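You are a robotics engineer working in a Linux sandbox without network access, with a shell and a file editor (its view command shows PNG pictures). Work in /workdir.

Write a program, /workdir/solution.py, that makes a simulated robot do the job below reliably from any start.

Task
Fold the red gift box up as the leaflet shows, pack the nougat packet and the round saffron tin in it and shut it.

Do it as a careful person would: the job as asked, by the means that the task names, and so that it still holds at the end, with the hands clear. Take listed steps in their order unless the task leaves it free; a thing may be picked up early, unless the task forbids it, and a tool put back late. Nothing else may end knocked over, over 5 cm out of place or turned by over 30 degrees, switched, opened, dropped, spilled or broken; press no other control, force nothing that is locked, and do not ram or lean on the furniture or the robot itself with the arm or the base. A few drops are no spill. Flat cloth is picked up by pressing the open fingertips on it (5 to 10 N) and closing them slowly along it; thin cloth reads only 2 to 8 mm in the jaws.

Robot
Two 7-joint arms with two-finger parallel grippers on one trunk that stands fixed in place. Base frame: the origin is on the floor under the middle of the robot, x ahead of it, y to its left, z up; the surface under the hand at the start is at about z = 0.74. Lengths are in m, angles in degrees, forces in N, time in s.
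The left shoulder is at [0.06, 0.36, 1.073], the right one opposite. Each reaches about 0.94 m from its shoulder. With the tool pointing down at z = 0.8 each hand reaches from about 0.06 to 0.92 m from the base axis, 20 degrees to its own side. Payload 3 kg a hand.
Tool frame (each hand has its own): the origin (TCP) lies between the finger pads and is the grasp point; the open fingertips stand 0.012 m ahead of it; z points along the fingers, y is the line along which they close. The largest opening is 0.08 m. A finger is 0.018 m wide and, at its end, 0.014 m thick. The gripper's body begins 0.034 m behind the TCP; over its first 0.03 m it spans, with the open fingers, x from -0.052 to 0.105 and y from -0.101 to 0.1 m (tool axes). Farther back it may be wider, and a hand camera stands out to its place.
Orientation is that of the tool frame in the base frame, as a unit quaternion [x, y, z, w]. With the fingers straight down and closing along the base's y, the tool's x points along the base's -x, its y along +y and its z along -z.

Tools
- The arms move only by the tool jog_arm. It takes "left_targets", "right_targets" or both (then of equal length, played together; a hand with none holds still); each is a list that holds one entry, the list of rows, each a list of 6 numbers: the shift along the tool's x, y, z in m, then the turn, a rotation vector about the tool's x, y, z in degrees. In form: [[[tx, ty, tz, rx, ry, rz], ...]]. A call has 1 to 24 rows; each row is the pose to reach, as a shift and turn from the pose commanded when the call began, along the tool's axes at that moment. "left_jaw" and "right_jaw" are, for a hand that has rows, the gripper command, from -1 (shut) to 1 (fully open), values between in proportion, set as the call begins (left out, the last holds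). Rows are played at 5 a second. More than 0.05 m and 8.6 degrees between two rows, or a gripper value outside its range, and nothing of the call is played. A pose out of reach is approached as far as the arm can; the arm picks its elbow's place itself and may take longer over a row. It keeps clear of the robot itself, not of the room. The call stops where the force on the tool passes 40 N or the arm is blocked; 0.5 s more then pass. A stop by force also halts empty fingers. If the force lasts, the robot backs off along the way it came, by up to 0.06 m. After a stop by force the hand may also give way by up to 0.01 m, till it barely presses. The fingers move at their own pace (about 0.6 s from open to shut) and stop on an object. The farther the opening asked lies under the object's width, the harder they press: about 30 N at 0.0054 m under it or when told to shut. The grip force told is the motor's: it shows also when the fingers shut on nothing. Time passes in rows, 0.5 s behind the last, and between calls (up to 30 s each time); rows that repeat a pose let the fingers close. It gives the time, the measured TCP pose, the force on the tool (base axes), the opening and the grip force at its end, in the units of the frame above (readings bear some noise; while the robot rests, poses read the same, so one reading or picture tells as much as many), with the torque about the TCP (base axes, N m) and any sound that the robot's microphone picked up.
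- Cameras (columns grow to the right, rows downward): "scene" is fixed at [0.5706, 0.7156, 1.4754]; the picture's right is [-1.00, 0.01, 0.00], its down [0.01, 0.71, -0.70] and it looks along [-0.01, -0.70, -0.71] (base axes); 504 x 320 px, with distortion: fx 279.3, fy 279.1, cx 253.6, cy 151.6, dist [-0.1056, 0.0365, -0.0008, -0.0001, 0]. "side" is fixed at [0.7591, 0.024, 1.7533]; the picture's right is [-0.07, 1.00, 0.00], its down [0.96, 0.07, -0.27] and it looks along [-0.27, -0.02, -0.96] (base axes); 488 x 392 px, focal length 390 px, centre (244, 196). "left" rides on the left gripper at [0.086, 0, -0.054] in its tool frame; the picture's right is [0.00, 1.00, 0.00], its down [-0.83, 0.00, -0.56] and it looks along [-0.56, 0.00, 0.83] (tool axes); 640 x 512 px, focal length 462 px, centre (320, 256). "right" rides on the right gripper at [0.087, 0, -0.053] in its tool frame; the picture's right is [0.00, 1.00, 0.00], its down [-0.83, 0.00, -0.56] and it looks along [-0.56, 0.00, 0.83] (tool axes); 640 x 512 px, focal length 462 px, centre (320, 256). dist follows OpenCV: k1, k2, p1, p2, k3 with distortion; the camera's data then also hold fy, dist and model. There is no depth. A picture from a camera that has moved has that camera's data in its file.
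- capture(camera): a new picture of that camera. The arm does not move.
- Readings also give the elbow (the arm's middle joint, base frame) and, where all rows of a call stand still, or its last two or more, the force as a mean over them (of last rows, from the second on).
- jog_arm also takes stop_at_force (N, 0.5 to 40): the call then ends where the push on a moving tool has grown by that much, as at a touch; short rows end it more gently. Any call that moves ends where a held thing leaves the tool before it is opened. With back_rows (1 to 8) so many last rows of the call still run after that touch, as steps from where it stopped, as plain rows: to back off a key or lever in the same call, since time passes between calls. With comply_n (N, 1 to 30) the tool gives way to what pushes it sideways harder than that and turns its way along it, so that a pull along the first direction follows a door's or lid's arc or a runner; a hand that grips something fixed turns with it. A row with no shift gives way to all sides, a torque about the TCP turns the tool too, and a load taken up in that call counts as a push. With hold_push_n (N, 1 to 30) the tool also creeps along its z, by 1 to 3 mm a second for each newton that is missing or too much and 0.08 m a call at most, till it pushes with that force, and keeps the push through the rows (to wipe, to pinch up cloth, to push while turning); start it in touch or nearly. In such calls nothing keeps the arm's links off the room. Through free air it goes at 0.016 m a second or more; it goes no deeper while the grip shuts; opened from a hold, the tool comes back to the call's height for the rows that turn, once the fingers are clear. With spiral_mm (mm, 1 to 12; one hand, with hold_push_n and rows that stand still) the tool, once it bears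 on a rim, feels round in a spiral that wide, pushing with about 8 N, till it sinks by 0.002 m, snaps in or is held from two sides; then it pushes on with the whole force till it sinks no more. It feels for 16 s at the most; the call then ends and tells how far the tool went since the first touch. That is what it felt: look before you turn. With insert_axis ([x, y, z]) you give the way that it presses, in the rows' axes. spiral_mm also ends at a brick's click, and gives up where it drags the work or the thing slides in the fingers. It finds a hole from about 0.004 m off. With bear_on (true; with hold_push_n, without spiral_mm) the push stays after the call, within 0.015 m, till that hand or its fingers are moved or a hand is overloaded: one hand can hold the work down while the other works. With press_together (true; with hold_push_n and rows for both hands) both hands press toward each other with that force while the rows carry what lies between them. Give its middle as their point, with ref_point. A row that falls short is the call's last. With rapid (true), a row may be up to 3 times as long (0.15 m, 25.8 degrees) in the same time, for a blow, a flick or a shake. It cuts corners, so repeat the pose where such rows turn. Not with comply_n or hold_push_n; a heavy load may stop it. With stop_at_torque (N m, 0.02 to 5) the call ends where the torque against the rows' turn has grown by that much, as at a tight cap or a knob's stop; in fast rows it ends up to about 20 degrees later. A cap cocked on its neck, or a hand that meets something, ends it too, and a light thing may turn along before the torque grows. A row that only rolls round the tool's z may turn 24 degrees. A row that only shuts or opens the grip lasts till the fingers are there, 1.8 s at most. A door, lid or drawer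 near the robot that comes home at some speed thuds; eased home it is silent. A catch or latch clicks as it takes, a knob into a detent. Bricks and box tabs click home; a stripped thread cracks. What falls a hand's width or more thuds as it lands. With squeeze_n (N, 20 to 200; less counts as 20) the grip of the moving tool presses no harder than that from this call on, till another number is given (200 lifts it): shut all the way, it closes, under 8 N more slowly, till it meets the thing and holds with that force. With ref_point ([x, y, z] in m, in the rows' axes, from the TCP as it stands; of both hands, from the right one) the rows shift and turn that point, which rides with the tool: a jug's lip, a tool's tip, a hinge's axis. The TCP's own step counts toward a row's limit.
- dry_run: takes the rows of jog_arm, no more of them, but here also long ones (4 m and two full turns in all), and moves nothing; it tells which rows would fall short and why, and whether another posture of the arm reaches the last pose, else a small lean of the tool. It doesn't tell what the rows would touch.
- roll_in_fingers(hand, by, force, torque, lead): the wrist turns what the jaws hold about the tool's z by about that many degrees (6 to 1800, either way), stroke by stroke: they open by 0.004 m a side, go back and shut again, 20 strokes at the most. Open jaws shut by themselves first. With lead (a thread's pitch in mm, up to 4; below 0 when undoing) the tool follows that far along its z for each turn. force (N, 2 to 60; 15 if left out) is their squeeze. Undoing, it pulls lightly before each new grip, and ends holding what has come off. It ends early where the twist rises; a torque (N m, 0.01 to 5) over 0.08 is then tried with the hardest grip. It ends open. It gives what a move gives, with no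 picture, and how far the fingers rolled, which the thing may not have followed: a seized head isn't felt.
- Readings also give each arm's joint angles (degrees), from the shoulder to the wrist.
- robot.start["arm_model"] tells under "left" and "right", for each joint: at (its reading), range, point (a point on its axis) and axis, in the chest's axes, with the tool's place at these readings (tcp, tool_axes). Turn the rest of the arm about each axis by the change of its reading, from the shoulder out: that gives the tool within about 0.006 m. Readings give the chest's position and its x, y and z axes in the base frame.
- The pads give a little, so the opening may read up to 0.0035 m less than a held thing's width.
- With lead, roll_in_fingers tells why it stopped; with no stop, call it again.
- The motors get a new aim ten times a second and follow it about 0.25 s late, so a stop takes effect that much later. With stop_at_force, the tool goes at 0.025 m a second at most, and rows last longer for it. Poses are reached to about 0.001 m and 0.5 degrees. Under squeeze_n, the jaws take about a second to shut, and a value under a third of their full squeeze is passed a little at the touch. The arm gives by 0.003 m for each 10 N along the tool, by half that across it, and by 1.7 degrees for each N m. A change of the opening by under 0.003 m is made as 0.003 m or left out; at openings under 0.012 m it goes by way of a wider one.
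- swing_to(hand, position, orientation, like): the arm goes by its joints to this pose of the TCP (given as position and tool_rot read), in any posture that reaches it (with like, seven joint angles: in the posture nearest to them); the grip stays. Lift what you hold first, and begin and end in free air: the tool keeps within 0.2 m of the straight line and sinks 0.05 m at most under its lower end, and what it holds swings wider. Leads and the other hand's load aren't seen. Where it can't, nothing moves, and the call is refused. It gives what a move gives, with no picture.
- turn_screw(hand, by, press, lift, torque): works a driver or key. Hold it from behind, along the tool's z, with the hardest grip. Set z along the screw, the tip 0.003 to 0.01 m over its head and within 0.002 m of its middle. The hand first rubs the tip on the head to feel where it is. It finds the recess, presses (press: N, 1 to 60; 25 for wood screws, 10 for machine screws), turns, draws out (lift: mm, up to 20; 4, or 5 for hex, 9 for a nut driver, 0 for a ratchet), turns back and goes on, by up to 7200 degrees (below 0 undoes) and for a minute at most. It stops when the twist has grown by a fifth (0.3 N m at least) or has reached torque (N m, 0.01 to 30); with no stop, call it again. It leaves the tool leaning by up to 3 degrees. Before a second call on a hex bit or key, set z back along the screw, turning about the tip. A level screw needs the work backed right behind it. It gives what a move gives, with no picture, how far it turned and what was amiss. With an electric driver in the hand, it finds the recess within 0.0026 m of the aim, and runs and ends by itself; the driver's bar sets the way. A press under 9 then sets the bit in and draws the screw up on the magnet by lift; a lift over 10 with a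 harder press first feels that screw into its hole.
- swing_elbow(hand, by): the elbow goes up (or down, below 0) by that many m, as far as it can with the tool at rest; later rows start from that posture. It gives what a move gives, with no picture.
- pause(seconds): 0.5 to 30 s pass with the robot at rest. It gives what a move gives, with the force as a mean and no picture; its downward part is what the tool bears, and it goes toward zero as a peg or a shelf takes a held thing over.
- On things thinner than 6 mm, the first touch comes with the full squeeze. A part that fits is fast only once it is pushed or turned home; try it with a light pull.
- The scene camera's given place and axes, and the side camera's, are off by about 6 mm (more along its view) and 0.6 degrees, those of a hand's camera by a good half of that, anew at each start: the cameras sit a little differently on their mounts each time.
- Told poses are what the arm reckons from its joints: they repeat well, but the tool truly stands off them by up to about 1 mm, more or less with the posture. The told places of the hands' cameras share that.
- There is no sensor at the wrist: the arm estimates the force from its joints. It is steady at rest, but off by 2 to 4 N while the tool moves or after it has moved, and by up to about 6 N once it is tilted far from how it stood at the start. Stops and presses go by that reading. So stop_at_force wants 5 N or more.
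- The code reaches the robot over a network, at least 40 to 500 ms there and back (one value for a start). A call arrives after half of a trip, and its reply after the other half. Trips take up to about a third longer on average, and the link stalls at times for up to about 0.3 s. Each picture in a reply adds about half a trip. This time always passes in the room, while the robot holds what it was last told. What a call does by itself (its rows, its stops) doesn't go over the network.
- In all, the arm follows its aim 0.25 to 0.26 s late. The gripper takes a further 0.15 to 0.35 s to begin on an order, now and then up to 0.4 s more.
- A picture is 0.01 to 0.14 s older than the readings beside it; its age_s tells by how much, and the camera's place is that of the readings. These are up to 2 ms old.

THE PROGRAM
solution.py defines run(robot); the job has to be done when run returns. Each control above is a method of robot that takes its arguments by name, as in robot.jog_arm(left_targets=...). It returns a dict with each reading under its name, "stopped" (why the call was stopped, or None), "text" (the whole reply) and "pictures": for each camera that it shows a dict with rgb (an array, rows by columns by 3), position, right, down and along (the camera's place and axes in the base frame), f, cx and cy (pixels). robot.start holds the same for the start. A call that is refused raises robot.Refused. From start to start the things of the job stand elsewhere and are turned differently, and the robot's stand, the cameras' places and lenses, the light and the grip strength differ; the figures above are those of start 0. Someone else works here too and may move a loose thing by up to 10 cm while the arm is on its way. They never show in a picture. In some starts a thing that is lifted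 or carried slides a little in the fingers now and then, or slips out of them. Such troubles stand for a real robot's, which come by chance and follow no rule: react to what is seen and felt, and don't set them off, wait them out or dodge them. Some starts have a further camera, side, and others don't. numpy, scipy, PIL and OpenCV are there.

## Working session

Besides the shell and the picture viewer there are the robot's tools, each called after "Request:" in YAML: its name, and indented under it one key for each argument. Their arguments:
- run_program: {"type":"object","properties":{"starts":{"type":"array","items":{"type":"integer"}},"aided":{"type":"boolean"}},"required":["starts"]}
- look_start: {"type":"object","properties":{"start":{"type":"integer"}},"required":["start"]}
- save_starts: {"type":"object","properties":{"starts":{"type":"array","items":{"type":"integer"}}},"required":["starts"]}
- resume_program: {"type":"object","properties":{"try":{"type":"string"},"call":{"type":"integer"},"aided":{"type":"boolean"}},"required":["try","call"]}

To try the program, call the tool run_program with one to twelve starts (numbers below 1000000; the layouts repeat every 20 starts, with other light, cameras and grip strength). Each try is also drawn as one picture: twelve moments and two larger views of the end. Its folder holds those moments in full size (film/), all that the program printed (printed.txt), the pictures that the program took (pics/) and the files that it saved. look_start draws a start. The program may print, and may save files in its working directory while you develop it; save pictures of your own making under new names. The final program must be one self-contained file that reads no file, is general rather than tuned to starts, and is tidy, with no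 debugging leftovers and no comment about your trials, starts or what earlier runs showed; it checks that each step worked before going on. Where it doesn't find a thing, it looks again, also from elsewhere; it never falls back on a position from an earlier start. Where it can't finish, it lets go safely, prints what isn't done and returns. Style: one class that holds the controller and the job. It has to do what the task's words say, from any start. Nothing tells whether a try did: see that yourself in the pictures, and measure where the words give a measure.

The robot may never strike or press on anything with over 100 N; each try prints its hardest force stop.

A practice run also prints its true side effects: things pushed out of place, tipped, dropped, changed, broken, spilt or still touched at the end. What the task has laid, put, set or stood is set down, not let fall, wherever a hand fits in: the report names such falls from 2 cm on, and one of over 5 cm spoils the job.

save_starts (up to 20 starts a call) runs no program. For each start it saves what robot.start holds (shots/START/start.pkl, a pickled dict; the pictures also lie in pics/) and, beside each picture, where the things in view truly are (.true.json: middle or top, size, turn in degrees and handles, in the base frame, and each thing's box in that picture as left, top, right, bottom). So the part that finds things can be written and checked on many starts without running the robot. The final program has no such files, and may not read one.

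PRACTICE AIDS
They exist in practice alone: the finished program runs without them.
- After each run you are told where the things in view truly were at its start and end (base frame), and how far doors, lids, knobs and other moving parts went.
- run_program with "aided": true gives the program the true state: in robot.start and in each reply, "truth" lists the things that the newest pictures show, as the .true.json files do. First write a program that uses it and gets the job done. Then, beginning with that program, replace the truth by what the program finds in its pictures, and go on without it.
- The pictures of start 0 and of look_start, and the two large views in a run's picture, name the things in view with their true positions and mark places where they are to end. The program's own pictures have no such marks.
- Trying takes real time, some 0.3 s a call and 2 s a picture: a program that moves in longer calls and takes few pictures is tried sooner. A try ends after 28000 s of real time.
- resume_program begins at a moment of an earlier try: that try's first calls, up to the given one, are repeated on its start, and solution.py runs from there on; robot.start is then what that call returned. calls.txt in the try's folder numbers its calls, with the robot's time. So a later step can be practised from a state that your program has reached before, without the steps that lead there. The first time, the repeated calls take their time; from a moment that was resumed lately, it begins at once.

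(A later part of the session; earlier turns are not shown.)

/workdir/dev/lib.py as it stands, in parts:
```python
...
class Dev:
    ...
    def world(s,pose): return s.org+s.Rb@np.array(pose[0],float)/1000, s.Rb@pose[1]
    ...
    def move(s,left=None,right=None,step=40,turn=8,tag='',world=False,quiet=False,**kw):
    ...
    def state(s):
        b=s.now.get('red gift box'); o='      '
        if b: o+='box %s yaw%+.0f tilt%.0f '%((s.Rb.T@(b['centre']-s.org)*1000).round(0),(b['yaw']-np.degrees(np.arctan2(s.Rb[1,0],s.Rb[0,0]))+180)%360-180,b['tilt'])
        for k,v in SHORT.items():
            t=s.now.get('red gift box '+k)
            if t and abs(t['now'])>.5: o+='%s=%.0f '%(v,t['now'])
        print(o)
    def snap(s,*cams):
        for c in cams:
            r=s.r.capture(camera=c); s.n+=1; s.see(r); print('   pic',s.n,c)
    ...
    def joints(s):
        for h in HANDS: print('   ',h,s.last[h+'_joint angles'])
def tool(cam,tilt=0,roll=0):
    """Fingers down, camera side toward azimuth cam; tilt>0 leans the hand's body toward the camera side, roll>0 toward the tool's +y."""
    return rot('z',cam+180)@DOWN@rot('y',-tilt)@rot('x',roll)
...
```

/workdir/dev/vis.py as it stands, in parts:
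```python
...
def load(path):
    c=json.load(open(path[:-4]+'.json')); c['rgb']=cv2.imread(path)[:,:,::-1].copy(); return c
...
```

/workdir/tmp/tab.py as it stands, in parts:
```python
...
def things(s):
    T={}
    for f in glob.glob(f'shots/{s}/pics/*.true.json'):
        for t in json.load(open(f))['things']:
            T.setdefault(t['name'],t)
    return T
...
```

```bash
cd /workdir; ls; ls dev runs; cat dev/lib.py; cat dev/show.py; cat dev/out.sh; cat dev/vis.py
```

```text
dev
pics
runs
shots
solution.py
start0
tmp
dev:
__pycache__
lib.py
out.sh
show.py
vis.py

runs:
002_start6
003_start6
004_start6
005_start6
006_start6
007_start6
008_start6
009_start6
010_start6
011_start13
012_start13
013_start13
import numpy as np, time, pickle
from scipy.spatial.transform import Rotation as Rot
np.set_printoptions(precision=1,suppress=True,linewidth=200)
HANDS=('left','right')
def rot(ax,deg): return Rot.from_euler(ax,deg,degrees=True).as_matrix()
DOWN=np.diag([-1.,1,-1])
SHORT={'front wall':'F','back wall':'B','lid':'lid','tuck flap':'tuck','left front ear':'LFe','right front ear':'RFe','left back ear':'LBe','right back ear':'RBe','left outer wall':'Lo','left wall top':'Lt','left inner wall':'Li','right outer wall':'Ro','right wall top':'Rt','right inner wall':'Ri','left lid wing':'Lw','right lid wing':'Rw'}
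class Dev:
    """Poses are (p, R); p in mm in the box frame, z=0 on the table."""
    def __init__(s, robot):
        s.r=robot; s.last=robot.start; s.n=0
        s.cmd={h:s.meas(h) for h in HANDS}
        s.org=np.array([0,0,.74]); s.Rb=np.eye(3); s.log=[]
        s.truth={}; s.see(robot.start); s.frame()
    def see(s,r):
        if 'truth' in r:
            s.now={t['name']:t for t in r['truth']}; s.truth.update(s.now)
    def frame(s):
        b=s.truth['red gift box']
        yaw=b['yaw']
        s.org=np.array([*b['centre'][:2],.74]); s.Rb=rot('z',yaw)
    def meas(s,h):
        return np.array(s.last[h+'_position']),Rot.from_quat(s.last[h+'_tool_rot']).as_matrix()
    def world(s,pose): return s.org+s.Rb@np.array(pose[0],float)/1000, s.Rb@pose[1]
    def local(s,pose): return s.Rb.T@(pose[0]-s.org)*1000, s.Rb.T@pose[1]
    def here(s,h): return s.local(s.cmd[h])
    def move(s,left=None,right=None,step=40,turn=8,tag='',world=False,quiet=False,**kw):
        ways={h:[w if world else s.world(w) for w in v] for h,v in(('left',left),('right',right)) if v is not None}
        n=max(len(v) for v in ways.values())
        for v in ways.values(): v+= [v[-1]]*(n-len(v))
        path={h:[] for h in ways}; prev={h:s.cmd[h] for h in ways}
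        for i in range(n):
            rv={h:Rot.from_matrix(prev[h][1].T@ways[h][i][1]).as_rotvec(degrees=True) for h in ways}
            k=int(np.ceil(max(max(np.linalg.norm(ways[h][i][0]-prev[h][0])*1000/step,np.linalg.norm(rv[h])/turn,1e-6) for h in ways)-1e-9))
            for h in ways:
                for j in range(1,k+1):
                    path[h].append((prev[h][0]+(ways[h][i][0]-prev[h][0])*j/k,prev[h][1]@Rot.from_rotvec(rv[h]*j/k,degrees=True).as_matrix()))
                prev[h]=ways[h][i]
        N=len(path[h])
        for a in range(0,N,24):
            args=dict(kw)
            for h in ways:
                p0,R0=s.cmd[h]
                args[h+'_targets']=[[[float(x) for x in(*(R0.T@(p-p0)),*Rot.from_matrix(R0.T@R).as_rotvec(degrees=True))] for p,R in path[h][a:a+24]]]
            s.last=s.r.jog_arm(**args); s.n+=1; s.see(s.last)
            for h in ways: s.cmd[h]=path[h][a:a+24][-1]
            if s.last['stopped']:
                s.report(tag,ways); print('   STOP',s.last['stopped'])
                for h in ways: s.cmd[h]=s.meas(h)
                return False
            s.extra()
            if 'out of reach' in s.last['text']:
                s.report(tag,ways); s.joints(); raise SystemExit
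        if not quiet: s.report(tag,ways)
        return True
    def extra(s):
        known=('t:','left_','right_','chest','left joints','right joints','stops so far')
        for l in s.last['text'].split('\n'):
            if not l.startswith(known): print('   >>',l[:300])
    def report(s,tag,hs):
        o='#%d %.0fs %s'%(s.n,s.last['t'],tag)
        for h in hs:
            p,R=s.local(s.meas(h)); c,Rc=s.local(s.cmd[h])
            o+=' | %s p%s e%s a%.1f F%s w%.1f'%(h[0],p,p-c,np.degrees(Rot.from_matrix(Rc.T@R).magnitude()),s.Rb.T@s.last[h+'_force'],s.last[h+'_grip_width']*1000)
        print(o); s.state()
    def state(s):
        b=s.now.get('red gift box'); o='      '
        if b: o+='box %s yaw%+.0f tilt%.0f '%((s.Rb.T@(b['centre']-s.org)*1000).round(0),(b['yaw']-np.degrees(np.arctan2(s.Rb[1,0],s.Rb[0,0]))+180)%360-180,b['tilt'])
        for k,v in SHORT.items():
            t=s.now.get('red gift box '+k)
            if t and abs(t['now'])>.5: o+='%s=%.0f '%(v,t['now'])
        print(o)
    def snap(s,*cams):
        for c in cams:
            r=s.r.capture(camera=c); s.n+=1; s.see(r); print('   pic',s.n,c)
    def wait(s,t):
        s.last=s.r.pause(seconds=t); s.n+=1; s.see(s.last); s.report('pause',())
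    def joints(s):
        for h in HANDS: print('   ',h,s.last[h+'_joint angles'])
def tool(cam,tilt=0,roll=0):
    """Fingers down, camera side toward azimuth cam; tilt>0 leans the hand's body toward the camera side, roll>0 toward the tool's +y."""
    return rot('z',cam+180)@DOWN@rot('y',-tilt)@rot('x',roll)
def at(tip,R,off=(0,0,12)):
    """Pose that puts the tool point off (mm) at tip."""
    return np.array(tip,float)-R@np.array(off,float),R
def hull(w=80):
    """Corner points of fingers, body and camera, tool frame, mm."""
    P=[(x,s*y,z) for s in(-1,1) for x in(-9,9) for y,z in((w/2,12),(w/2+14,12),(w/2+26,-34))]
    P+=[(x,y,z) for x,z in((-20,-34),(20,-34),(-32,-55),(32,-55),(-32,-100),(32,-100)) for y in(-101,101)]
    P+=[(x,y,z) for x,z in((68,-66),(104,-42),(116,-61)) for y in(-22,22)]
    return np.array(P,float)
_move=Dev.move
def checked(s,left=None,right=None,**kw):
    if not kw.get('world'):
        for h,v in(('left',left),('right',right)):
            w=kw.get(h+'_jaw'); w=s.last[h+'_grip_width']*1000 if w is None else (w+1)*40
            for p,R in v or []:
                z=(hull(w)@R.T+p)[:,2]
                if z[:12].min()<-10 or z[12:].min()<3: print('!!! LOW',h,p,z[:12].min(),z[12:].min()); raise SystemExit
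    return _move(s,left=left,right=right,**kw)
Dev.move=checked
import sys,cv2,glob,numpy as np
run=sorted(glob.glob('/workdir/runs/*'))[-1] if sys.argv[1]=='last' else glob.glob('/workdir/runs/%03d_*'%int(sys.argv[1]))[0]
fs=[]
if len(sys.argv)>2:
    for a in sys.argv[2:]: fs+=sorted(glob.glob(run+'/pics/%03d_*.png'%int(a))) if a.isdigit() else sorted(glob.glob(run+'/'+a))
else: fs=[f for f in sorted(glob.glob(run+'/pics/*.png')) if '/000_' not in f]
ims=[]
for f in fs:
    im=cv2.imread(f)
    if 'left' in f or 'right' in f: im=im[::-1,::-1].copy()
    k=min(640/im.shape[1],512/im.shape[0]); im=cv2.resize(im,None,fx=k,fy=k,interpolation=cv2.INTER_CUBIC)
    o=np.zeros((512,640,3),np.uint8); o[:im.shape[0],:im.shape[1]]=im[:512,:640]
    cv2.putText(o,f.split('/')[-1][:-4],(5,20),0,.7,(0,255,255),2); ims.append(o)
c=min(len(ims),2 if len(ims)in(2,4) else 3)
while len(ims)%c: ims.append(np.zeros((512,640,3),np.uint8))
g=np.vstack([np.hstack(ims[i:i+c]) for i in range(0,len(ims),c)])
if len(ims)>4: g=cv2.resize(g,None,fx=.75,fy=.75,interpolation=cv2.INTER_AREA)
cv2.imwrite('/workdir/tmp/a.png',g)
#!/bin/bash
cat $(ls -d /workdir/runs/* | tail -1)/printed.txt
import cv2,json,numpy as np
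def load(path):
    c=json.load(open(path[:-4]+'.json')); c['rgb']=cv2.imread(path)[:,:,::-1].copy(); return c
def project(c,P):
    d=np.asarray(P,float)-np.array(c['position'])
    x=d@np.array(c['right']);y=d@np.array(c['down']);z=d@np.array(c['along'])
    x=x/z;y=y/z
    if 'dist' in c:
        k1,k2,p1,p2,k3=c['dist']; r2=x*x+y*y; k=1+k1*r2+k2*r2*r2+k3*r2**3
        x,y=x*k+2*p1*x*y+p2*(r2+2*x*x),y*k+p1*(r2+2*y*y)+2*p2*x*y
    return np.stack([c['cx']+c['f']*x,c['cy']+c.get('fy',c['f'])*y],-1)
def ortho(c,cx,cy,yaw,z,xr,yr,res):
    xs=np.arange(xr[0],xr[1],res); ys=np.arange(yr[1],yr[0],-res)
    X,Y=np.meshgrid(xs,ys); co,si=np.cos(np.radians(yaw)),np.sin(np.radians(yaw))
    P=np.stack([cx+co*X-si*Y,cy+si*X+co*Y,np.full_like(X,z)],-1)
    uv=project(c,P).astype(np.float32)-0.5
    return cv2.remap(c['rgb'],uv[...,0],uv[...,1],cv2.INTER_CUBIC)
```

```bash
cd /workdir; cat solution.py; cat tmp/tab.py; ls tmp; ls shots/0 shots/0/pics
```

```text
import sys; sys.path.insert(0,'/workdir')
from dev.lib import *
def run(robot):
    d=Dev(robot)
    x=-25
    def edge(a,r): return at((x,-56-r*np.cos(np.radians(a)),r*np.sin(np.radians(a))),tool(180,0,0),(0,54,12))
    def inner(a,r): return at((x,-56-r*np.cos(np.radians(a)),r*np.sin(np.radians(a))),tool(180,0,0),(0,40,12))
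    F=lambda: d.now['red gift box front wall']['now']
    d.move(right=[edge(95,90)],quiet=True)
    for low in(65,50,35,20):
        d.move(right=[inner(115,75),inner(105,50)]+[inner(a,50) for a in np.linspace(100,low,8)],quiet=True); a=F()
        d.move(right=[inner(a,50) for a in np.linspace(low,100,8)]+[inner(110,75)],quiet=True); print('down to',a,'rest',F())
    d.move(right=[edge(80,85),edge(40,85)],quiet=True)
    for top,t in((90,0),(90,0),(90,5),(90,25),(90,25),(120,0),(120,25)):
        a0=F()
        d.move(right=[edge(a0-25,75),edge(a0-15,52)]+[edge(a,r) for a,r in zip(np.linspace(a0-5,top,8),np.linspace(55,45,8))],quiet=True); a=F()
        if t: d.last=robot.pause(seconds=t)
        d.move(right=[edge(a,45) for a in range(top,top-50,-10)]+[edge(top-65,75)],quiet=True); print('up to',a,'for',t,'rest',F())
    d.wait(20)
import json,glob,pickle,numpy as np
def things(s):
    T={}
    for f in glob.glob(f'shots/{s}/pics/*.true.json'):
        for t in json.load(open(f))['things']:
            T.setdefault(t['name'],t)
    return T
if __name__=='__main__':
  names=set()
  for s in range(20):
    T=things(s); names|=set(T)
    b=T['red gift box']
    d=pickle.load(open(f'shots/{s}/start.pkl','rb'))
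    f=lambda n:(T[n]['centre'],T[n]['size'],T[n]['yaw']) if n in T else None
    print(s,b['centre'],b['size'],b['yaw'],'| N',f('nougat packet'),'| T',f('round saffron tin'),'| B',f('gift board'), len(d['pictures']))
  print(names)
  for s in range(20):
    T=things(s); b=T['red gift box']; c=np.array(b['centre']); y=np.radians(b['yaw']); R=np.array([[np.cos(y),np.sin(y),0],[-np.sin(y),np.cos(y),0],[0,0,1]])
    print('---',s, T['red gift box inside'])
    if s<6:
      for n,t in sorted(T.items()):
        if 'pivot' in t: print('  %-32s'%n,'c',np.round(R@(t['centre']-c)*1000),'p',np.round(R@(t['pivot']-c)*1000),'ax',np.round(R@t['axis'],1),'h',[np.round(R@(h-c)*1000) for h in t.get('handles',[])],t['shut_open'])
a.png
all_left.png
all_right.png
all_scene.png
all_side.png
b.png
tab.py
shots/0:
pics
start.pkl

shots/0/pics:
000_left.json
000_left.png
000_left.true.json
000_right.json
000_right.png
000_right.true.json
000_scene.json
000_scene.png
000_scene.true.json
000_side.json
000_side.png
000_side.true.json
```

View /workdir/start0/pics/000_side.png

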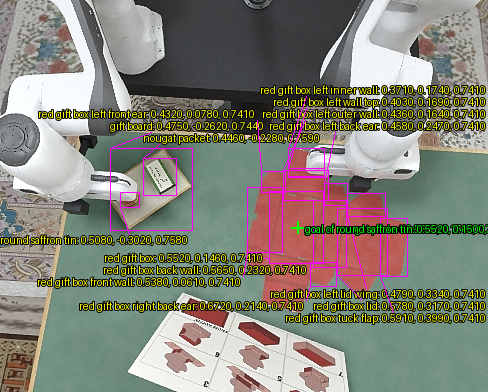

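View /workdir/start0/pics/000_scene.png

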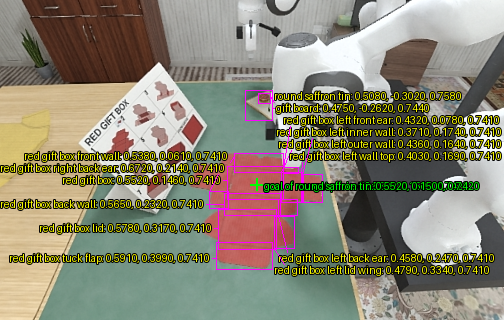

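```bash
cd /workdir; python3 - <<'E'
import sys; sys.path.insert(0,'tmp')
from tab import *
for s in range(20):
    T=things(s); b=T['red gift box']; d=pickle.load(open(f'shots/{s}/start.pkl','rb'))
    f=lambda n:(np.round(T[n]['centre'][:2],3).tolist(),round(T[n]['yaw'])) if n in T else None
    print(s,f('red gift box'),'N',f('nougat packet'),'T',f('round saffron tin')[0],'B',f('gift board'),'L',f('gift box leaflet'), list(d['pictures']))
d=pickle.load(open(f'shots/0/start.pkl','rb'))
print(d['arm_model'])
print(d.keys())
E
```

```text
0 ([0.552, 0.146], -9) N ([0.446, -0.228], 36) T [0.508, -0.302] B ([0.475, -0.262], 40) L None ['scene', 'right', 'left', 'side']
1 ([0.554, 0.267], -104) N ([0.62, -0.028], 31) T [0.676, -0.107] B ([0.646, -0.065], 35) L None ['scene', 'right', 'left', 'side']
2 ([0.48, 0.201], 26) N ([0.524, -0.049], -94) T [0.427, -0.049] B ([0.479, -0.049], -90) L None ['scene', 'right', 'left', 'side']
3 ([0.462, 0.219], -78) N ([0.469, -0.075], -51) T [0.398, -0.141] B ([0.436, -0.106], -47) L None ['scene', 'right', 'left', 'side']
4 ([0.469, 0.129], -33) N ([0.623, -0.387], -169) T [0.598, -0.293] B ([0.611, -0.343], -165) L None ['scene', 'right', 'left', 'side']
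5 ([0.458, 0.129], -120) N ([0.509, -0.336], 123) T [0.586, -0.277] B ([0.544, -0.309], 127) L ([0.881, 0.085], -101) ['scene', 'right', 'left', 'side']
6 ([0.495, 0.1], -81) N ([0.489, -0.337], -150) T [0.435, -0.257] B ([0.464, -0.3], -146) L ([0.913, 0.098], -77) ['scene', 'right', 'left', 'side']
7 ([0.511, 0.16], -30) N ([0.658, -0.121], -120) T [0.571, -0.079] B ([0.618, -0.102], -116) L None ['scene', 'right', 'left', 'side']
8 ([0.465, 0.233], -112) N ([0.464, -0.085], 62) T [0.552, -0.125] B ([0.505, -0.103], 66) L None ['scene', 'right', 'left', 'side']
9 ([0.414, 0.266], -109) N ([0.478, -0.16], -114) T [0.386, -0.127] B ([0.435, -0.145], -110) L None ['scene', 'right', 'left', 'side']
10 ([0.566, 0.224], -49) N ([0.608, -0.235], -154) T [0.558, -0.151] B ([0.585, -0.196], -150) L None ['scene', 'right', 'left', 'side']
11 ([0.454, 0.089], -99) N ([0.375, -0.197], 15) T [0.407, -0.289] B ([0.39, -0.24], 19) L ([0.886, 0.037], -77) ['scene', 'right', 'left', 'side']
12 ([0.533, 0.158], -37) N ([0.48, -0.157], 64) T [0.57, -0.194] B ([0.522, -0.174], 68) L None ['scene', 'right', 'left', 'side']
13 ([0.472, 0.203], -7) N ([0.494, -0.176], 118) T [0.576, -0.125] B ([0.532, -0.152], 122) L None ['scene', 'right', 'left', 'side']
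14 ([0.456, 0.185], -59) N ([0.544, -0.185], -59) T [0.464, -0.241] B ([0.507, -0.211], -55) L None ['scene', 'right', 'left', 'side']
15 ([0.44, 0.193], -81) N ([0.409, -0.1], -32) T [0.364, -0.186] B ([0.388, -0.14], -28) L None ['scene', 'right', 'left', 'side']
16 ([0.565, 0.16], -143) N ([0.543, -0.199], 14) T [0.572, -0.292] B ([0.557, -0.242], 18) L None ['scene', 'right', 'left', 'side']
17 ([0.436, 0.295], -136) N ([0.452, -0.044], 30) T [0.506, -0.124] B None L None ['scene', 'right', 'left', 'side']
18 ([0.486, 0.177], -86) N ([0.519, -0.282], -155) T [0.471, -0.197] B ([0.497, -0.242], -151) L None ['scene', 'right', 'left', 'side']
19 ([0.524, 0.275], 10) N ([0.438, -0.084], 52) T [0.518, -0.139] B ([0.475, -0.109], 56) L None ['scene', 'right', 'left', 'side']
{'left': {'at': [11.52, -10.27, 6.0, 145.24, 1.52, 45.01, 16.39], 'range': [[-164.0, 164.0], [-99.0, 99.0], [-164.0, 164.0], [6.0, 174.0], [-164.0, 164.0], [-33.0, 179.0], [-209.0, 119.0]], 'point': [[0.06, 0.36, 0.0], [0.06, 0.36, 0.0], [0.0048, 0.3713, 0.3109], [0.0822, 0.3467, 0.3256], [0.398, 0.2517, 0.1122], [0.398, 0.2517, 0.1122], [0.4824, 0.227, 0.0052]], 'axis': [[0.0, 0.0, -1.0], [0.1997, 0.9799, 0.0], [0.1747, -0.0356, -0.984], [0.2994, 0.9539, 0.0186], [-0.6783, 0.1991, 0.7073], [0.2815, 0.9596, -0.0001], [0.0006, 0.0, 1.0]], 'slides': [False, False, False, False, False, False, False], 'tcp': [0.4823, 0.227, -0.0948], 'tool_axes': [[-1.0, -0.0007, 0.0006], [-0.0007, 1.0, 0.0], [-0.0006, 0.0, -1.0]]}, 'right': {'at': [5.58, -0.7, 1.14, 132.07, 0.0, 48.61, 6.7], 'range': [[-164.0, 164.0], [-99.0, 99.0], [-164.0, 164.0], [6.0, 174.0], [-164.0, 164.0], [-33.0, 179.0], [-209.0, 119.0]], 'point': [[0.06, -0.36, 0.0], [0.06, -0.36, 0.0], [0.0562, -0.3604, 0.316], [0.1381, -0.3507, 0.317], [0.4784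, -0.3106, 0.1251], [0.4784, -0.3106, 0.1251], [0.5659, -0.3004, 0.0181]], 'axis': [[0.0, 0.0, 1.0], [-0.0973, 0.9953, 0.0], [-0.0121, -0.0012, 0.9999], [-0.1171, 0.9931, -0.0002], [0.7452, 0.0877, -0.661], [-0.1171, 0.9931, -0.0003], [0.0003, -0.0002, -1.0]], 'slides': [False, False, False, False, False, False, False], 'tcp': [0.5659, -0.3004, -0.0819], 'tool_axes': [[-1.0, -0.0004, -0.0003], [-0.0004, 1.0, -0.0002], [0.0003, -0.0002, -1.0]]}}
dict_keys(['stopped', 'text', 't', 'left_position', 'left_tool_rot', 'left_force', 'left_moment', 'left_grip_width', 'left_grasp_force', 'left_joint angles', 'left_elbow', 'right_position', 'right_tool_rot', 'right_force', 'right_moment', 'right_grip_width', 'right_grasp_force', 'right_joint angles', 'right_elbow', 'chest position', 'chest axes', 'pictures', 'arm_model'])
```

```bash
cd /workdir; cat > dev/geom.py <<'E'
import numpy as np
HALF=[(0,-116),(83,-115),(109,-113),(133,-99),(133,-57),(148,-56),(210,-50),(212.5,-39),(212.5,39),(210,50),(148,56),(133,57),(133,99),(109,113),(83,116),(105,130),(122,148),(130,165),(130,201),(77,220),(72.5,228),(72.5,261),(66,275),(52,281),(0,281)]
OUT=np.array(HALF+[(-x,y) for x,y in HALF[::-1]],float)
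def R2(a): a=np.radians(a); return np.array([[np.cos(a),-np.sin(a)],[np.sin(a),np.cos(a)]])
E
cat > tmp/map.py <<'E'
import sys; sys.path.insert(0,'tmp'); sys.path.insert(0,'.')
from tab import *
from dev.geom import *
import cv2
im=np.full((900,1200,3),255,np.uint8)
def px(P): P=np.asarray(P); return np.int32(np.stack([(0.7-P[...,1])*1000,(1.05-P[...,0])*1000],-1))
for x in np.arange(.2,1.05,.1): cv2.line(im,tuple(px([x,.7])),tuple(px([x,-.5])),(225,225,225)); cv2.putText(im,'%.1f'%x,tuple(px([x,.7])),0,.5,(0,0,0))
for y in np.arange(-.5,.7,.1): cv2.line(im,tuple(px([.15,y])),tuple(px([1.05,y])),(225,225,225)); cv2.putText(im,'%.1f'%y,tuple(px([.17,y])),0,.5,(0,0,0))
for s in range(20):
    T=things(s); n=T['nougat packet']; t=T['round saffron tin']
    if 'gift board' in T: c=np.array(T['gift board']['centre'][:2]); yaw=T['gift board']['yaw']
    else: c=(np.array(n['centre'][:2])+t['centre'][:2])/2; yaw=n['yaw']+4
    P=np.array([(-.07,-.1),(.07,-.1),(.07,.1),(-.07,.1)])@R2(yaw).T+c
    cv2.polylines(im,[px(P)],True,(0,120,0)); k=P[:,1].argmax(); cv2.putText(im,str(s),tuple(px(P[k])),0,.5,(0,90,0))
    b=T['red gift box']; cv2.polylines(im,[px(OUT/1000@R2(b['yaw']).T+b['centre'][:2])],True,(200,200,255))
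    if 'gift box leaflet' in T:
        l=T['gift box leaflet']; P=np.array([(-.21,-.097),(.21,-.097),(.21,.097),(-.21,.097)])@R2(l['yaw']).T+l['centre'][:2]; cv2.polylines(im,[px(P)],True,(200,0,0))
cv2.polylines(im,[px(OUT/1000@R2(-67).T+(.46,.28))],True,(0,0,200),2)
cv2.imwrite('tmp/a.png',im)
E
python3 tmp/map.py
```

```text
(no output)
```

View /workdir/tmp/a.png

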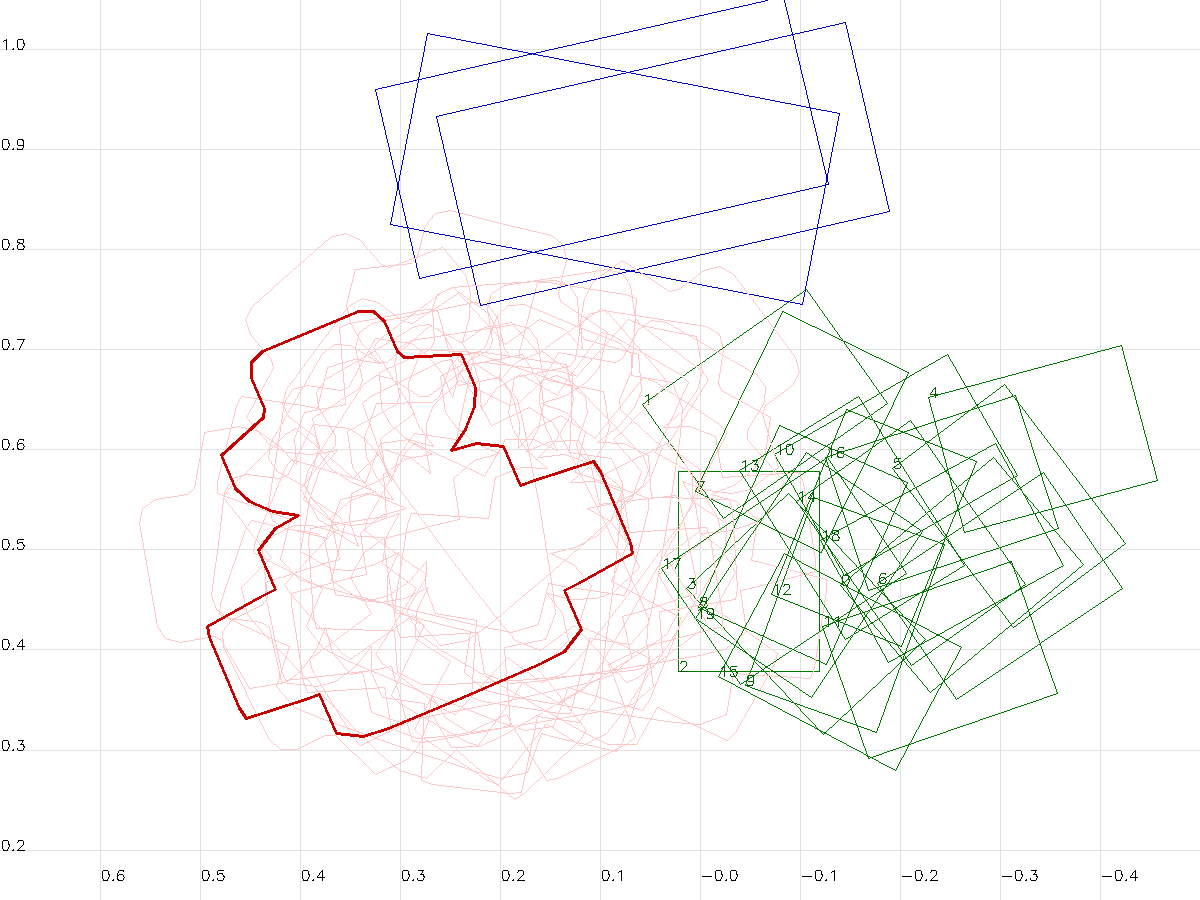

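```bash
cd /workdir; cat > solution.py <<'E'
import sys; sys.path.insert(0,'/workdir')
from dev.lib import *
def run(robot):
    d=Dev(robot)
    R=tool(180)   # camera toward box -x ; y axis along box y
    yaw=d.truth['red gift box']['yaw']
    R=tool(-90)
    d.move(left=[at((0,0,150),R),at((0,0,12),R)],tag='over')
    d.move(left=[at((0,0,0),R)],step=1.5,tag='press')
    d.snap('side')
    o0,y0=d.org.copy(),yaw
    P=[]
    for t in np.linspace(0,1,13)[1:]:
        d.org=o0+(np.array([.47,.28,.74])-o0)*t; d.Rb=rot('z',y0+(-65-y0)*t)
        P.append(d.world(at((0,0,0),R)))
    d.move(left=P,world=True,step=15,turn=5,tag='drag')
    d.move(left=[at((0,0,100),R)],tag='up')
    d.snap('side'); d.state(); d.joints()
E
```

```text
(no output)
```

Request:
run_program:
  starts: [13]
  aided: true

```text
start 13: the program ran to its end; ended at 13 s after 6 calls; force stops 0; side effects: none; picture: runs/014_start13/film.png
truly, at the start (base frame, m): red gift box middle [0.472, 0.203, 0.741], turned -7.0 degrees; nougat packet middle [0.494, -0.176, 0.759], turned 118.0 degrees; red gift box inside top [0.473, 0.207, 0.742], turned -7.0 degrees; round saffron tin middle [0.576, -0.125, 0.758], turned 130.0 degrees; gift board middle [0.532, -0.152, 0.744], turned 122.0 degrees; red gift box back wall middle [0.483, 0.29, 0.741], turned to -0.0 degrees (shut 90.0, open 0.0); red gift box lid middle [0.494, 0.375, 0.741], turned to 0.0 degrees (shut 90.0, open 0.0); red gift box right back ear middle [0.59, 0.274, 0.741], turned to 0.0 degrees (shut 90.0, open 0.0); red gift box left back ear middle [0.376, 0.302, 0.741], turned to 0.0 degrees (shut 90.0, open 0.0); red gift box right lid wing middle [0.595, 0.363, 0.741], turned to 0.0 degrees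 (shut 90.0, open 0.0); red gift box right outer wall middle [0.588, 0.188, 0.741], turned to -0.0 degrees (shut 90.0, open 0.0); red gift box left lid wing middle [0.395, 0.389, 0.741], turned to 0.0 degrees (shut 90.0, open 0.0); red gift box right front ear middle [0.568, 0.105, 0.741], turned to -0.0 degrees (shut 90.0, open 0.0); red gift box left outer wall middle [0.356, 0.218, 0.741], turned to -0.0 degrees (shut 90.0, open 0.0); red gift box right wall top middle [0.621, 0.184, 0.741], turned to 0.0 degrees (shut 90.0, open 0.0); red gift box tuck flap middle [0.505, 0.457, 0.741], turned to -0.0 degrees (shut 90.0, open 0.0)
truly, at the end (base frame, m): red gift box middle [0.466, 0.238, 0.741], turned -18.0 degrees; nougat packet middle [0.494, -0.176, 0.759], turned 118.0 degrees; red gift box inside top [0.467, 0.242, 0.742], turned -18.0 degrees; round saffron tin middle [0.576, -0.125, 0.758], turned 130.0 degrees; red gift box back wall middle [0.492, 0.321, 0.741], turned to -0.0 degrees (shut 90.0, open 0.0); red gift box left back ear middle [0.389, 0.352, 0.741], turned to 0.0 degrees (shut 90.0, open 0.0); red gift box left outer wall middle [0.354, 0.274, 0.741], turned to 0.0 degrees (shut 90.0, open 0.0); red gift box right back ear middle [0.595, 0.286, 0.741], turned to 0.0 degrees (shut 90.0, open 0.0); red gift box front wall middle [0.439, 0.156, 0.741], turned to 0.1 degrees (shut 90.0, open 0.0); red gift box lid middle [0.518, 0.403, 0.741], turned to 0.0 degrees (shut 90.0, open 0.0); red gift box right outer wall middle [0.577, 0.202, 0.741], turned to 0.0 degrees (shut 90.0, open 0.0); red gift box left wall top middle [0.322, 0.284, 0.741], turned to 0.0 degrees (shut 90.0, open 0.0); red gift box left front ear middle [0.337, 0.19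, 0.741], turned to 0.0 degrees (shut 90.0, open 0.0); red gift box left lid wing middle [0.423, 0.435, 0.741], turned to 0.0 degrees (shut 90.0, open 0.0); red gift box right wall top middle [0.609, 0.192, 0.741], turned to 0.0 degrees (shut 90.0, open 0.0); red gift box right front ear middle [0.543, 0.124, 0.741], turned to 0.0 degrees (shut 90.0, open 0.0)
truly, parts that move: red gift box back wall turns from 90 (shut) to 0 (open) degrees: -0 at the start, -0 to -0 on the way, -0 at the end; red gift box lid turns from 90 (shut) to 0 (open) degrees: 0 at the start, 0 to 0 on the way, 0 at the end; red gift box right back ear turns from 90 (shut) to 0 (open) degrees: 0 at the start, 0 to 0 on the way, 0 at the end; red gift box left back ear turns from 90 (shut) to 0 (open) degrees: 0 at the start, 0 to 0 on the way, 0 at the end; red gift box right lid wing turns from 90 (shut) to 0 (open) degrees: 0 at the start, 0 to 0 on the way, 0 at the end; red gift box right outer wall turns from 90 (shut) to 0 (open) degrees: -0 at the start, -0 to -0 on the way, 0 at the end; red gift box left lid wing turns from 90 (shut) to 0 (open) degrees: 0 at the start, 0 to 0 on the way, 0 at the end; red gift box right front ear turns from 90 (shut) to 0 (open) degrees: -0 at the start, -0 to -0 on the way, 0 at the end
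#1 4s over | l p[-0.   0.2 24.8] e[-0.   0.2  0.8] a0.2 F[-0.1 -0.   1.4] w80.0
      box [0. 0. 1.] yaw+0 tilt0 
#2 6s press | l p[ 0.5 -0.1 14.2] e[ 0.5 -0.1  2.2] a0.2 F[-1.7  0.1  5.9] w80.0
      box [0. 0. 1.] yaw+0 tilt0 
   pic 3 side
#4 10s drag | l p[ 0.1 -0.3 14.2] e[ 0.1 -0.3  2.2] a0.1 F[ 1.1 -1.   5.9] w80.0
      box [ 36. -21.   1.] yaw+47 tilt0 
#5 12s up | l p[ -0.5  -0.2 111.2] e[-0.5 -0.2 -0.8] a0.1 F[-0.3  1.1 -2.7] w80.0
      box [ 36. -21.   1.] yaw+47 tilt0 
   pic 6 side
      box [ 36. -21.   1.] yaw+47 tilt0 
    left [-6.7, 4.6, 17.0, 153.2, -3.6, 22.5, 38.6]
    right [14.3, 8.9, 6.2, 121.7, -1.2, 49.5, 21.2]
```

```bash
cd /workdir; cat > solution.py <<'E'
import sys; sys.path.insert(0,'/workdir')
from dev.lib import *
def run(robot):
    d=Dev(robot)
    R=tool(90)
    d.move(left=[at((0,0,150),R),at((0,0,12),R)],quiet=True,left_jaw=-1)
    d.snap('side')
    for z,step in((1,10),(0,10),(-2,10),(-5,10),(0,3)):
        d.move(left=[at((0,0,z),R)],step=1.5,quiet=True)
        d.move(left=[at((0,40,z),R)],step=step,tag='z%d'%z)
        d.move(left=[at((0,0,z),R)],step=step,tag='back')
    R=tool(90,20)
    d.move(left=[at((0,0,15),R)],quiet=True)
    for z,step in((3,10),(0,10)):
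        d.move(left=[at((0,0,z),R)],step=1.5,quiet=True)
        d.move(left=[at((0,40,z),R)],step=step,tag='tilt z%d'%z)
        d.move(left=[at((0,0,z),R)],step=step,tag='back')
    d.move(left=[at((0,0,100),R)],tag='up')
E
```

```text
(no output)
```

Request:
run_program:
  starts: [13]
  aided: true

```text
start 13: the program ran to its end; ended at 51 s after 25 calls; force stops 3, the hardest at 40 N; side effects: none; picture: runs/015_start13/film.png
truly, at the start (base frame, m): red gift box middle [0.472, 0.203, 0.741], turned -7.0 degrees; nougat packet middle [0.494, -0.176, 0.759], turned 118.0 degrees; red gift box inside top [0.473, 0.207, 0.742], turned -7.0 degrees; round saffron tin middle [0.576, -0.125, 0.758], turned 130.0 degrees; gift board middle [0.532, -0.152, 0.744], turned 122.0 degrees; red gift box back wall middle [0.483, 0.29, 0.741], turned to -0.0 degrees (shut 90.0, open 0.0); red gift box lid middle [0.494, 0.375, 0.741], turned to 0.0 degrees (shut 90.0, open 0.0); red gift box right back ear middle [0.59, 0.274, 0.741], turned to 0.0 degrees (shut 90.0, open 0.0); red gift box left back ear middle [0.376, 0.302, 0.741], turned to 0.0 degrees (shut 90.0, open 0.0); red gift box right lid wing middle [0.595, 0.363, 0.741], turned to 0.0 degrees (shut 90.0, open 0.0); red gift box right outer wall middle [0.588, 0.188, 0.741], turned to -0.0 degrees (shut 90.0, open 0.0); red gift box left lid wing middle [0.395, 0.389, 0.741], turned to 0.0 degrees (shut 90.0, open 0.0); red gift box right front ear middle [0.568, 0.105, 0.741], turned to -0.0 degrees (shut 90.0, open 0.0); red gift box left outer wall middle [0.356, 0.218, 0.741], turned to -0.0 degrees (shut 90.0, open 0.0); red gift box right wall top middle [0.621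, 0.184, 0.741], turned to 0.0 degrees (shut 90.0, open 0.0); red gift box tuck flap middle [0.505, 0.457, 0.741], turned to -0.0 degrees (shut 90.0, open 0.0)
truly, at the end (base frame, m): red gift box middle [0.492, 0.198, 0.741], turned -9.0 degrees; nougat packet middle [0.494, -0.176, 0.759], turned 118.0 degrees; red gift box inside top [0.493, 0.202, 0.742], turned -9.0 degrees; round saffron tin middle [0.576, -0.125, 0.758], turned 130.0 degrees; red gift box back wall middle [0.506, 0.284, 0.741], turned to -0.0 degrees (shut 90.0, open 0.0); red gift box front wall middle [0.479, 0.113, 0.741], turned to 0.1 degrees (shut 90.0, open 0.0); red gift box left outer wall middle [0.377, 0.217, 0.741], turned to 0.0 degrees (shut 90.0, open 0.0); red gift box left back ear middle [0.399, 0.3, 0.741], turned to 0.1 degrees (shut 90.0, open 0.0); red gift box left front ear middle [0.372, 0.131, 0.741], turned to 0.0 degrees (shut 90.0, open 0.0); red gift box left wall top middle [0.344, 0.222, 0.741], turned to 0.0 degrees (shut 90.0, open 0.0); red gift box right outer wall middle [0.608, 0.18, 0.741], turned to 0.0 degrees (shut 90.0, open 0.0); red gift box right back ear middle [0.613, 0.266, 0.741], turned to 0.0 degrees (shut 90.0, open 0.0); red gift box right front ear middle [0.586, 0.097, 0.741], turned to 0.0 degrees (shut 90.0, open 0.0); red gift box left inner wall middle [0.312, 0.227, 0.741], turned to 0.0 degrees (shut 90.0, open 0.0); red gift box lid middle [0.52, 0.369, 0.741], turned to -0.0 degrees (shut 90.0, open 0.0); red gift box right wall top middle [0.641, 0.175, 0.741], turned to 0.0 degrees (shut 90.0, open 0.0)
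truly, parts that move: red gift box back wall turns from 90 (shut) to 0 (open) degrees: -0 at the start, -0 to -0 on the way, -0 at the end; red gift box lid turns from 90 (shut) to 0 (open) degrees: 0 at the start, 0 to 0 on the way, -0 at the end; red gift box right back ear turns from 90 (shut) to 0 (open) degrees: 0 at the start, 0 to 0 on the way, 0 at the end; red gift box left back ear turns from 90 (shut) to 0 (open) degrees: 0 at the start, 0 to 0.1 on the way, 0.1 at the end; red gift box right lid wing turns from 90 (shut) to 0 (open) degrees: 0 at the start, 0 to 0 on the way, 0 at the end; red gift box right outer wall turns from 90 (shut) to 0 (open) degrees: -0 at the start, -0 to -0 on the way, 0 at the end; red gift box left lid wing turns from 90 (shut) to 0 (open) degrees: 0 at the start, 0 to 0 on the way, 0 at the end; red gift box right front ear turns from 90 (shut) to 0 (open) degrees: -0 at the start, -0 to -0 on the way, 0 at the end
   pic 2 side
#4 9s z1 | l p[ 0.4 40.3 14.6] e[0.4 0.3 1.6] a0.0 F[ 1.  -1.8  2.1] w0.0
      box [ 2. 17.  1.] yaw+0 tilt0 
#5 11s back | l p[-0.   0.4 14.6] e[-0.   0.4  1.6] a0.2 F[0.8 2.9 3.1] w0.0
      box [ 3. -7.  1.] yaw-1 tilt0 
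#7 14s z0 | l p[-0.  39.5 14.4] e[-0.  -0.5  2.4] a0.1 F[-0.9 -3.6  7.3] w0.0
      box [ 4. 19.  1.] yaw-1 tilt0 
#8 16s back | l p[-0.   1.2 14.3] e[-0.   1.2  2.3] a0.2 F[-2.9  4.1 15.1] w0.0
      box [  4. -11.   1.] yaw-1 tilt0 
#10 19s z-2 | l p[ 0.3 32.2 14.7] e[ 0.3 -7.8  4.7] a0.1 F[ 1.2  0.  -0.6] w0.3
      box [ 8. 14.  1.] yaw-2 tilt0 
   STOP stopped in row 4 (left hand): the force on the tool passed its limit at 40 N (the readings are from after the stop); the commanded pose is now the measured one
#11 21s back | l p[ 1.3  4.  14.4] e[1.3 4.  4.4] a0.2 F[0.7 0.5 0. ] w0.0
      box [ 9. -2.  1.] yaw-1 tilt0 
   STOP stopped in row 4 (left hand): the force on the tool passed its limit at 40 N (the readings are from after the stop); the commanded pose is now the measured one
#13 25s z-5 | l p[ 2.2 37.9 14.4] e[ 2.2 -2.1  7.4] a0.3 F[-0.4 -6.  12.5] w0.0
      box [10. 29.  1.] yaw-2 tilt0 
#14 27s back | l p[ 2.1  9.1 14.3] e[2.1 9.1 7.3] a0.0 F[ 0.4  0.5 -0.6] w0.0
      box [11.  2.  1.] yaw-2 tilt0 
   STOP stopped in row 4 (left hand): the force on the tool passed its limit at 40 N (the readings are from after the stop); the commanded pose is now the measured one
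#16 33s z0 | l p[-0.6 39.5 14.5] e[-0.6 -0.5  2.5] a0.2 F[ 0.7 -3.2  5.9] w0.0
      box [12. 25.  1.] yaw-3 tilt0 
#17 37s back | l p[-0.1  1.1 14.4] e[-0.1  1.1  2.4] a0.1 F[3.1 3.1 7.5] w0.0
      box [14. -0.  1.] yaw-2 tilt0 
#20 43s tilt z3 | l p[-0.4 44.7 16.5] e[-0.4  0.6  2.2] a0.2 F[ 1.4 -1.4  5.8] w0.0
      box [15. 21.  1.] yaw-3 tilt0 
#21 45s back | l p[-0.1  5.1 16.7] e[-0.1  1.   2.4] a0.2 F[-1.1  2.9  5. ] w0.0
      box [17. -3.  1.] yaw-2 tilt0 
#23 48s tilt z0 | l p[ 0.5 41.7 16.5] e[ 0.5 -2.4  5.2] a0.4 F[-0.5 -6.3 13.3] w0.0
      box [19. 27.  1.] yaw-3 tilt0 
#24 50s back | l p[ 0.9  7.  16.2] e[0.9 2.9 4.9] a0.4 F[-1.7  6.4 12.5] w0.0
      box [21. -1.  1.] yaw-2 tilt0 
#25 51s up | l p[ -0.8   4.2 111.4] e[-0.8  0.1  0.1] a0.2 F[ 0.4  0.8 -1.1] w0.0
      box [20. -3.  1.] yaw-2 tilt0
```

```bash
cd /workdir; dev/out.sh | head -12
```

```text
   pic 2 side
#4 9s z1 | l p[ 0.4 40.3 14.6] e[0.4 0.3 1.6] a0.0 F[ 1.  -1.8  2.1] w0.0
      box [ 2. 17.  1.] yaw+0 tilt0 
#5 11s back | l p[-0.   0.4 14.6] e[-0.   0.4  1.6] a0.2 F[0.8 2.9 3.1] w0.0
      box [ 3. -7.  1.] yaw-1 tilt0 
#7 14s z0 | l p[-0.  39.5 14.4] e[-0.  -0.5  2.4] a0.1 F[-0.9 -3.6  7.3] w0.0
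      box [ 4. 19.  1.] yaw-1 tilt0 
#8 16s back | l p[-0.   1.2 14.3] e[-0.   1.2  2.3] a0.2 F[-2.9  4.1 15.1] w0.0
      box [  4. -11.   1.] yaw-1 tilt0 
#10 19s z-2 | l p[ 0.3 32.2 14.7] e[ 0.3 -7.8  4.7] a0.1 F[ 1.2  0.  -0.6] w0.3
      box [ 8. 14.  1.] yaw-2 tilt0 
   STOP stopped in row 4 (left hand): the force on the tool passed its limit at 40 N (the readings are from after the stop); the commanded pose is now the measured one
```

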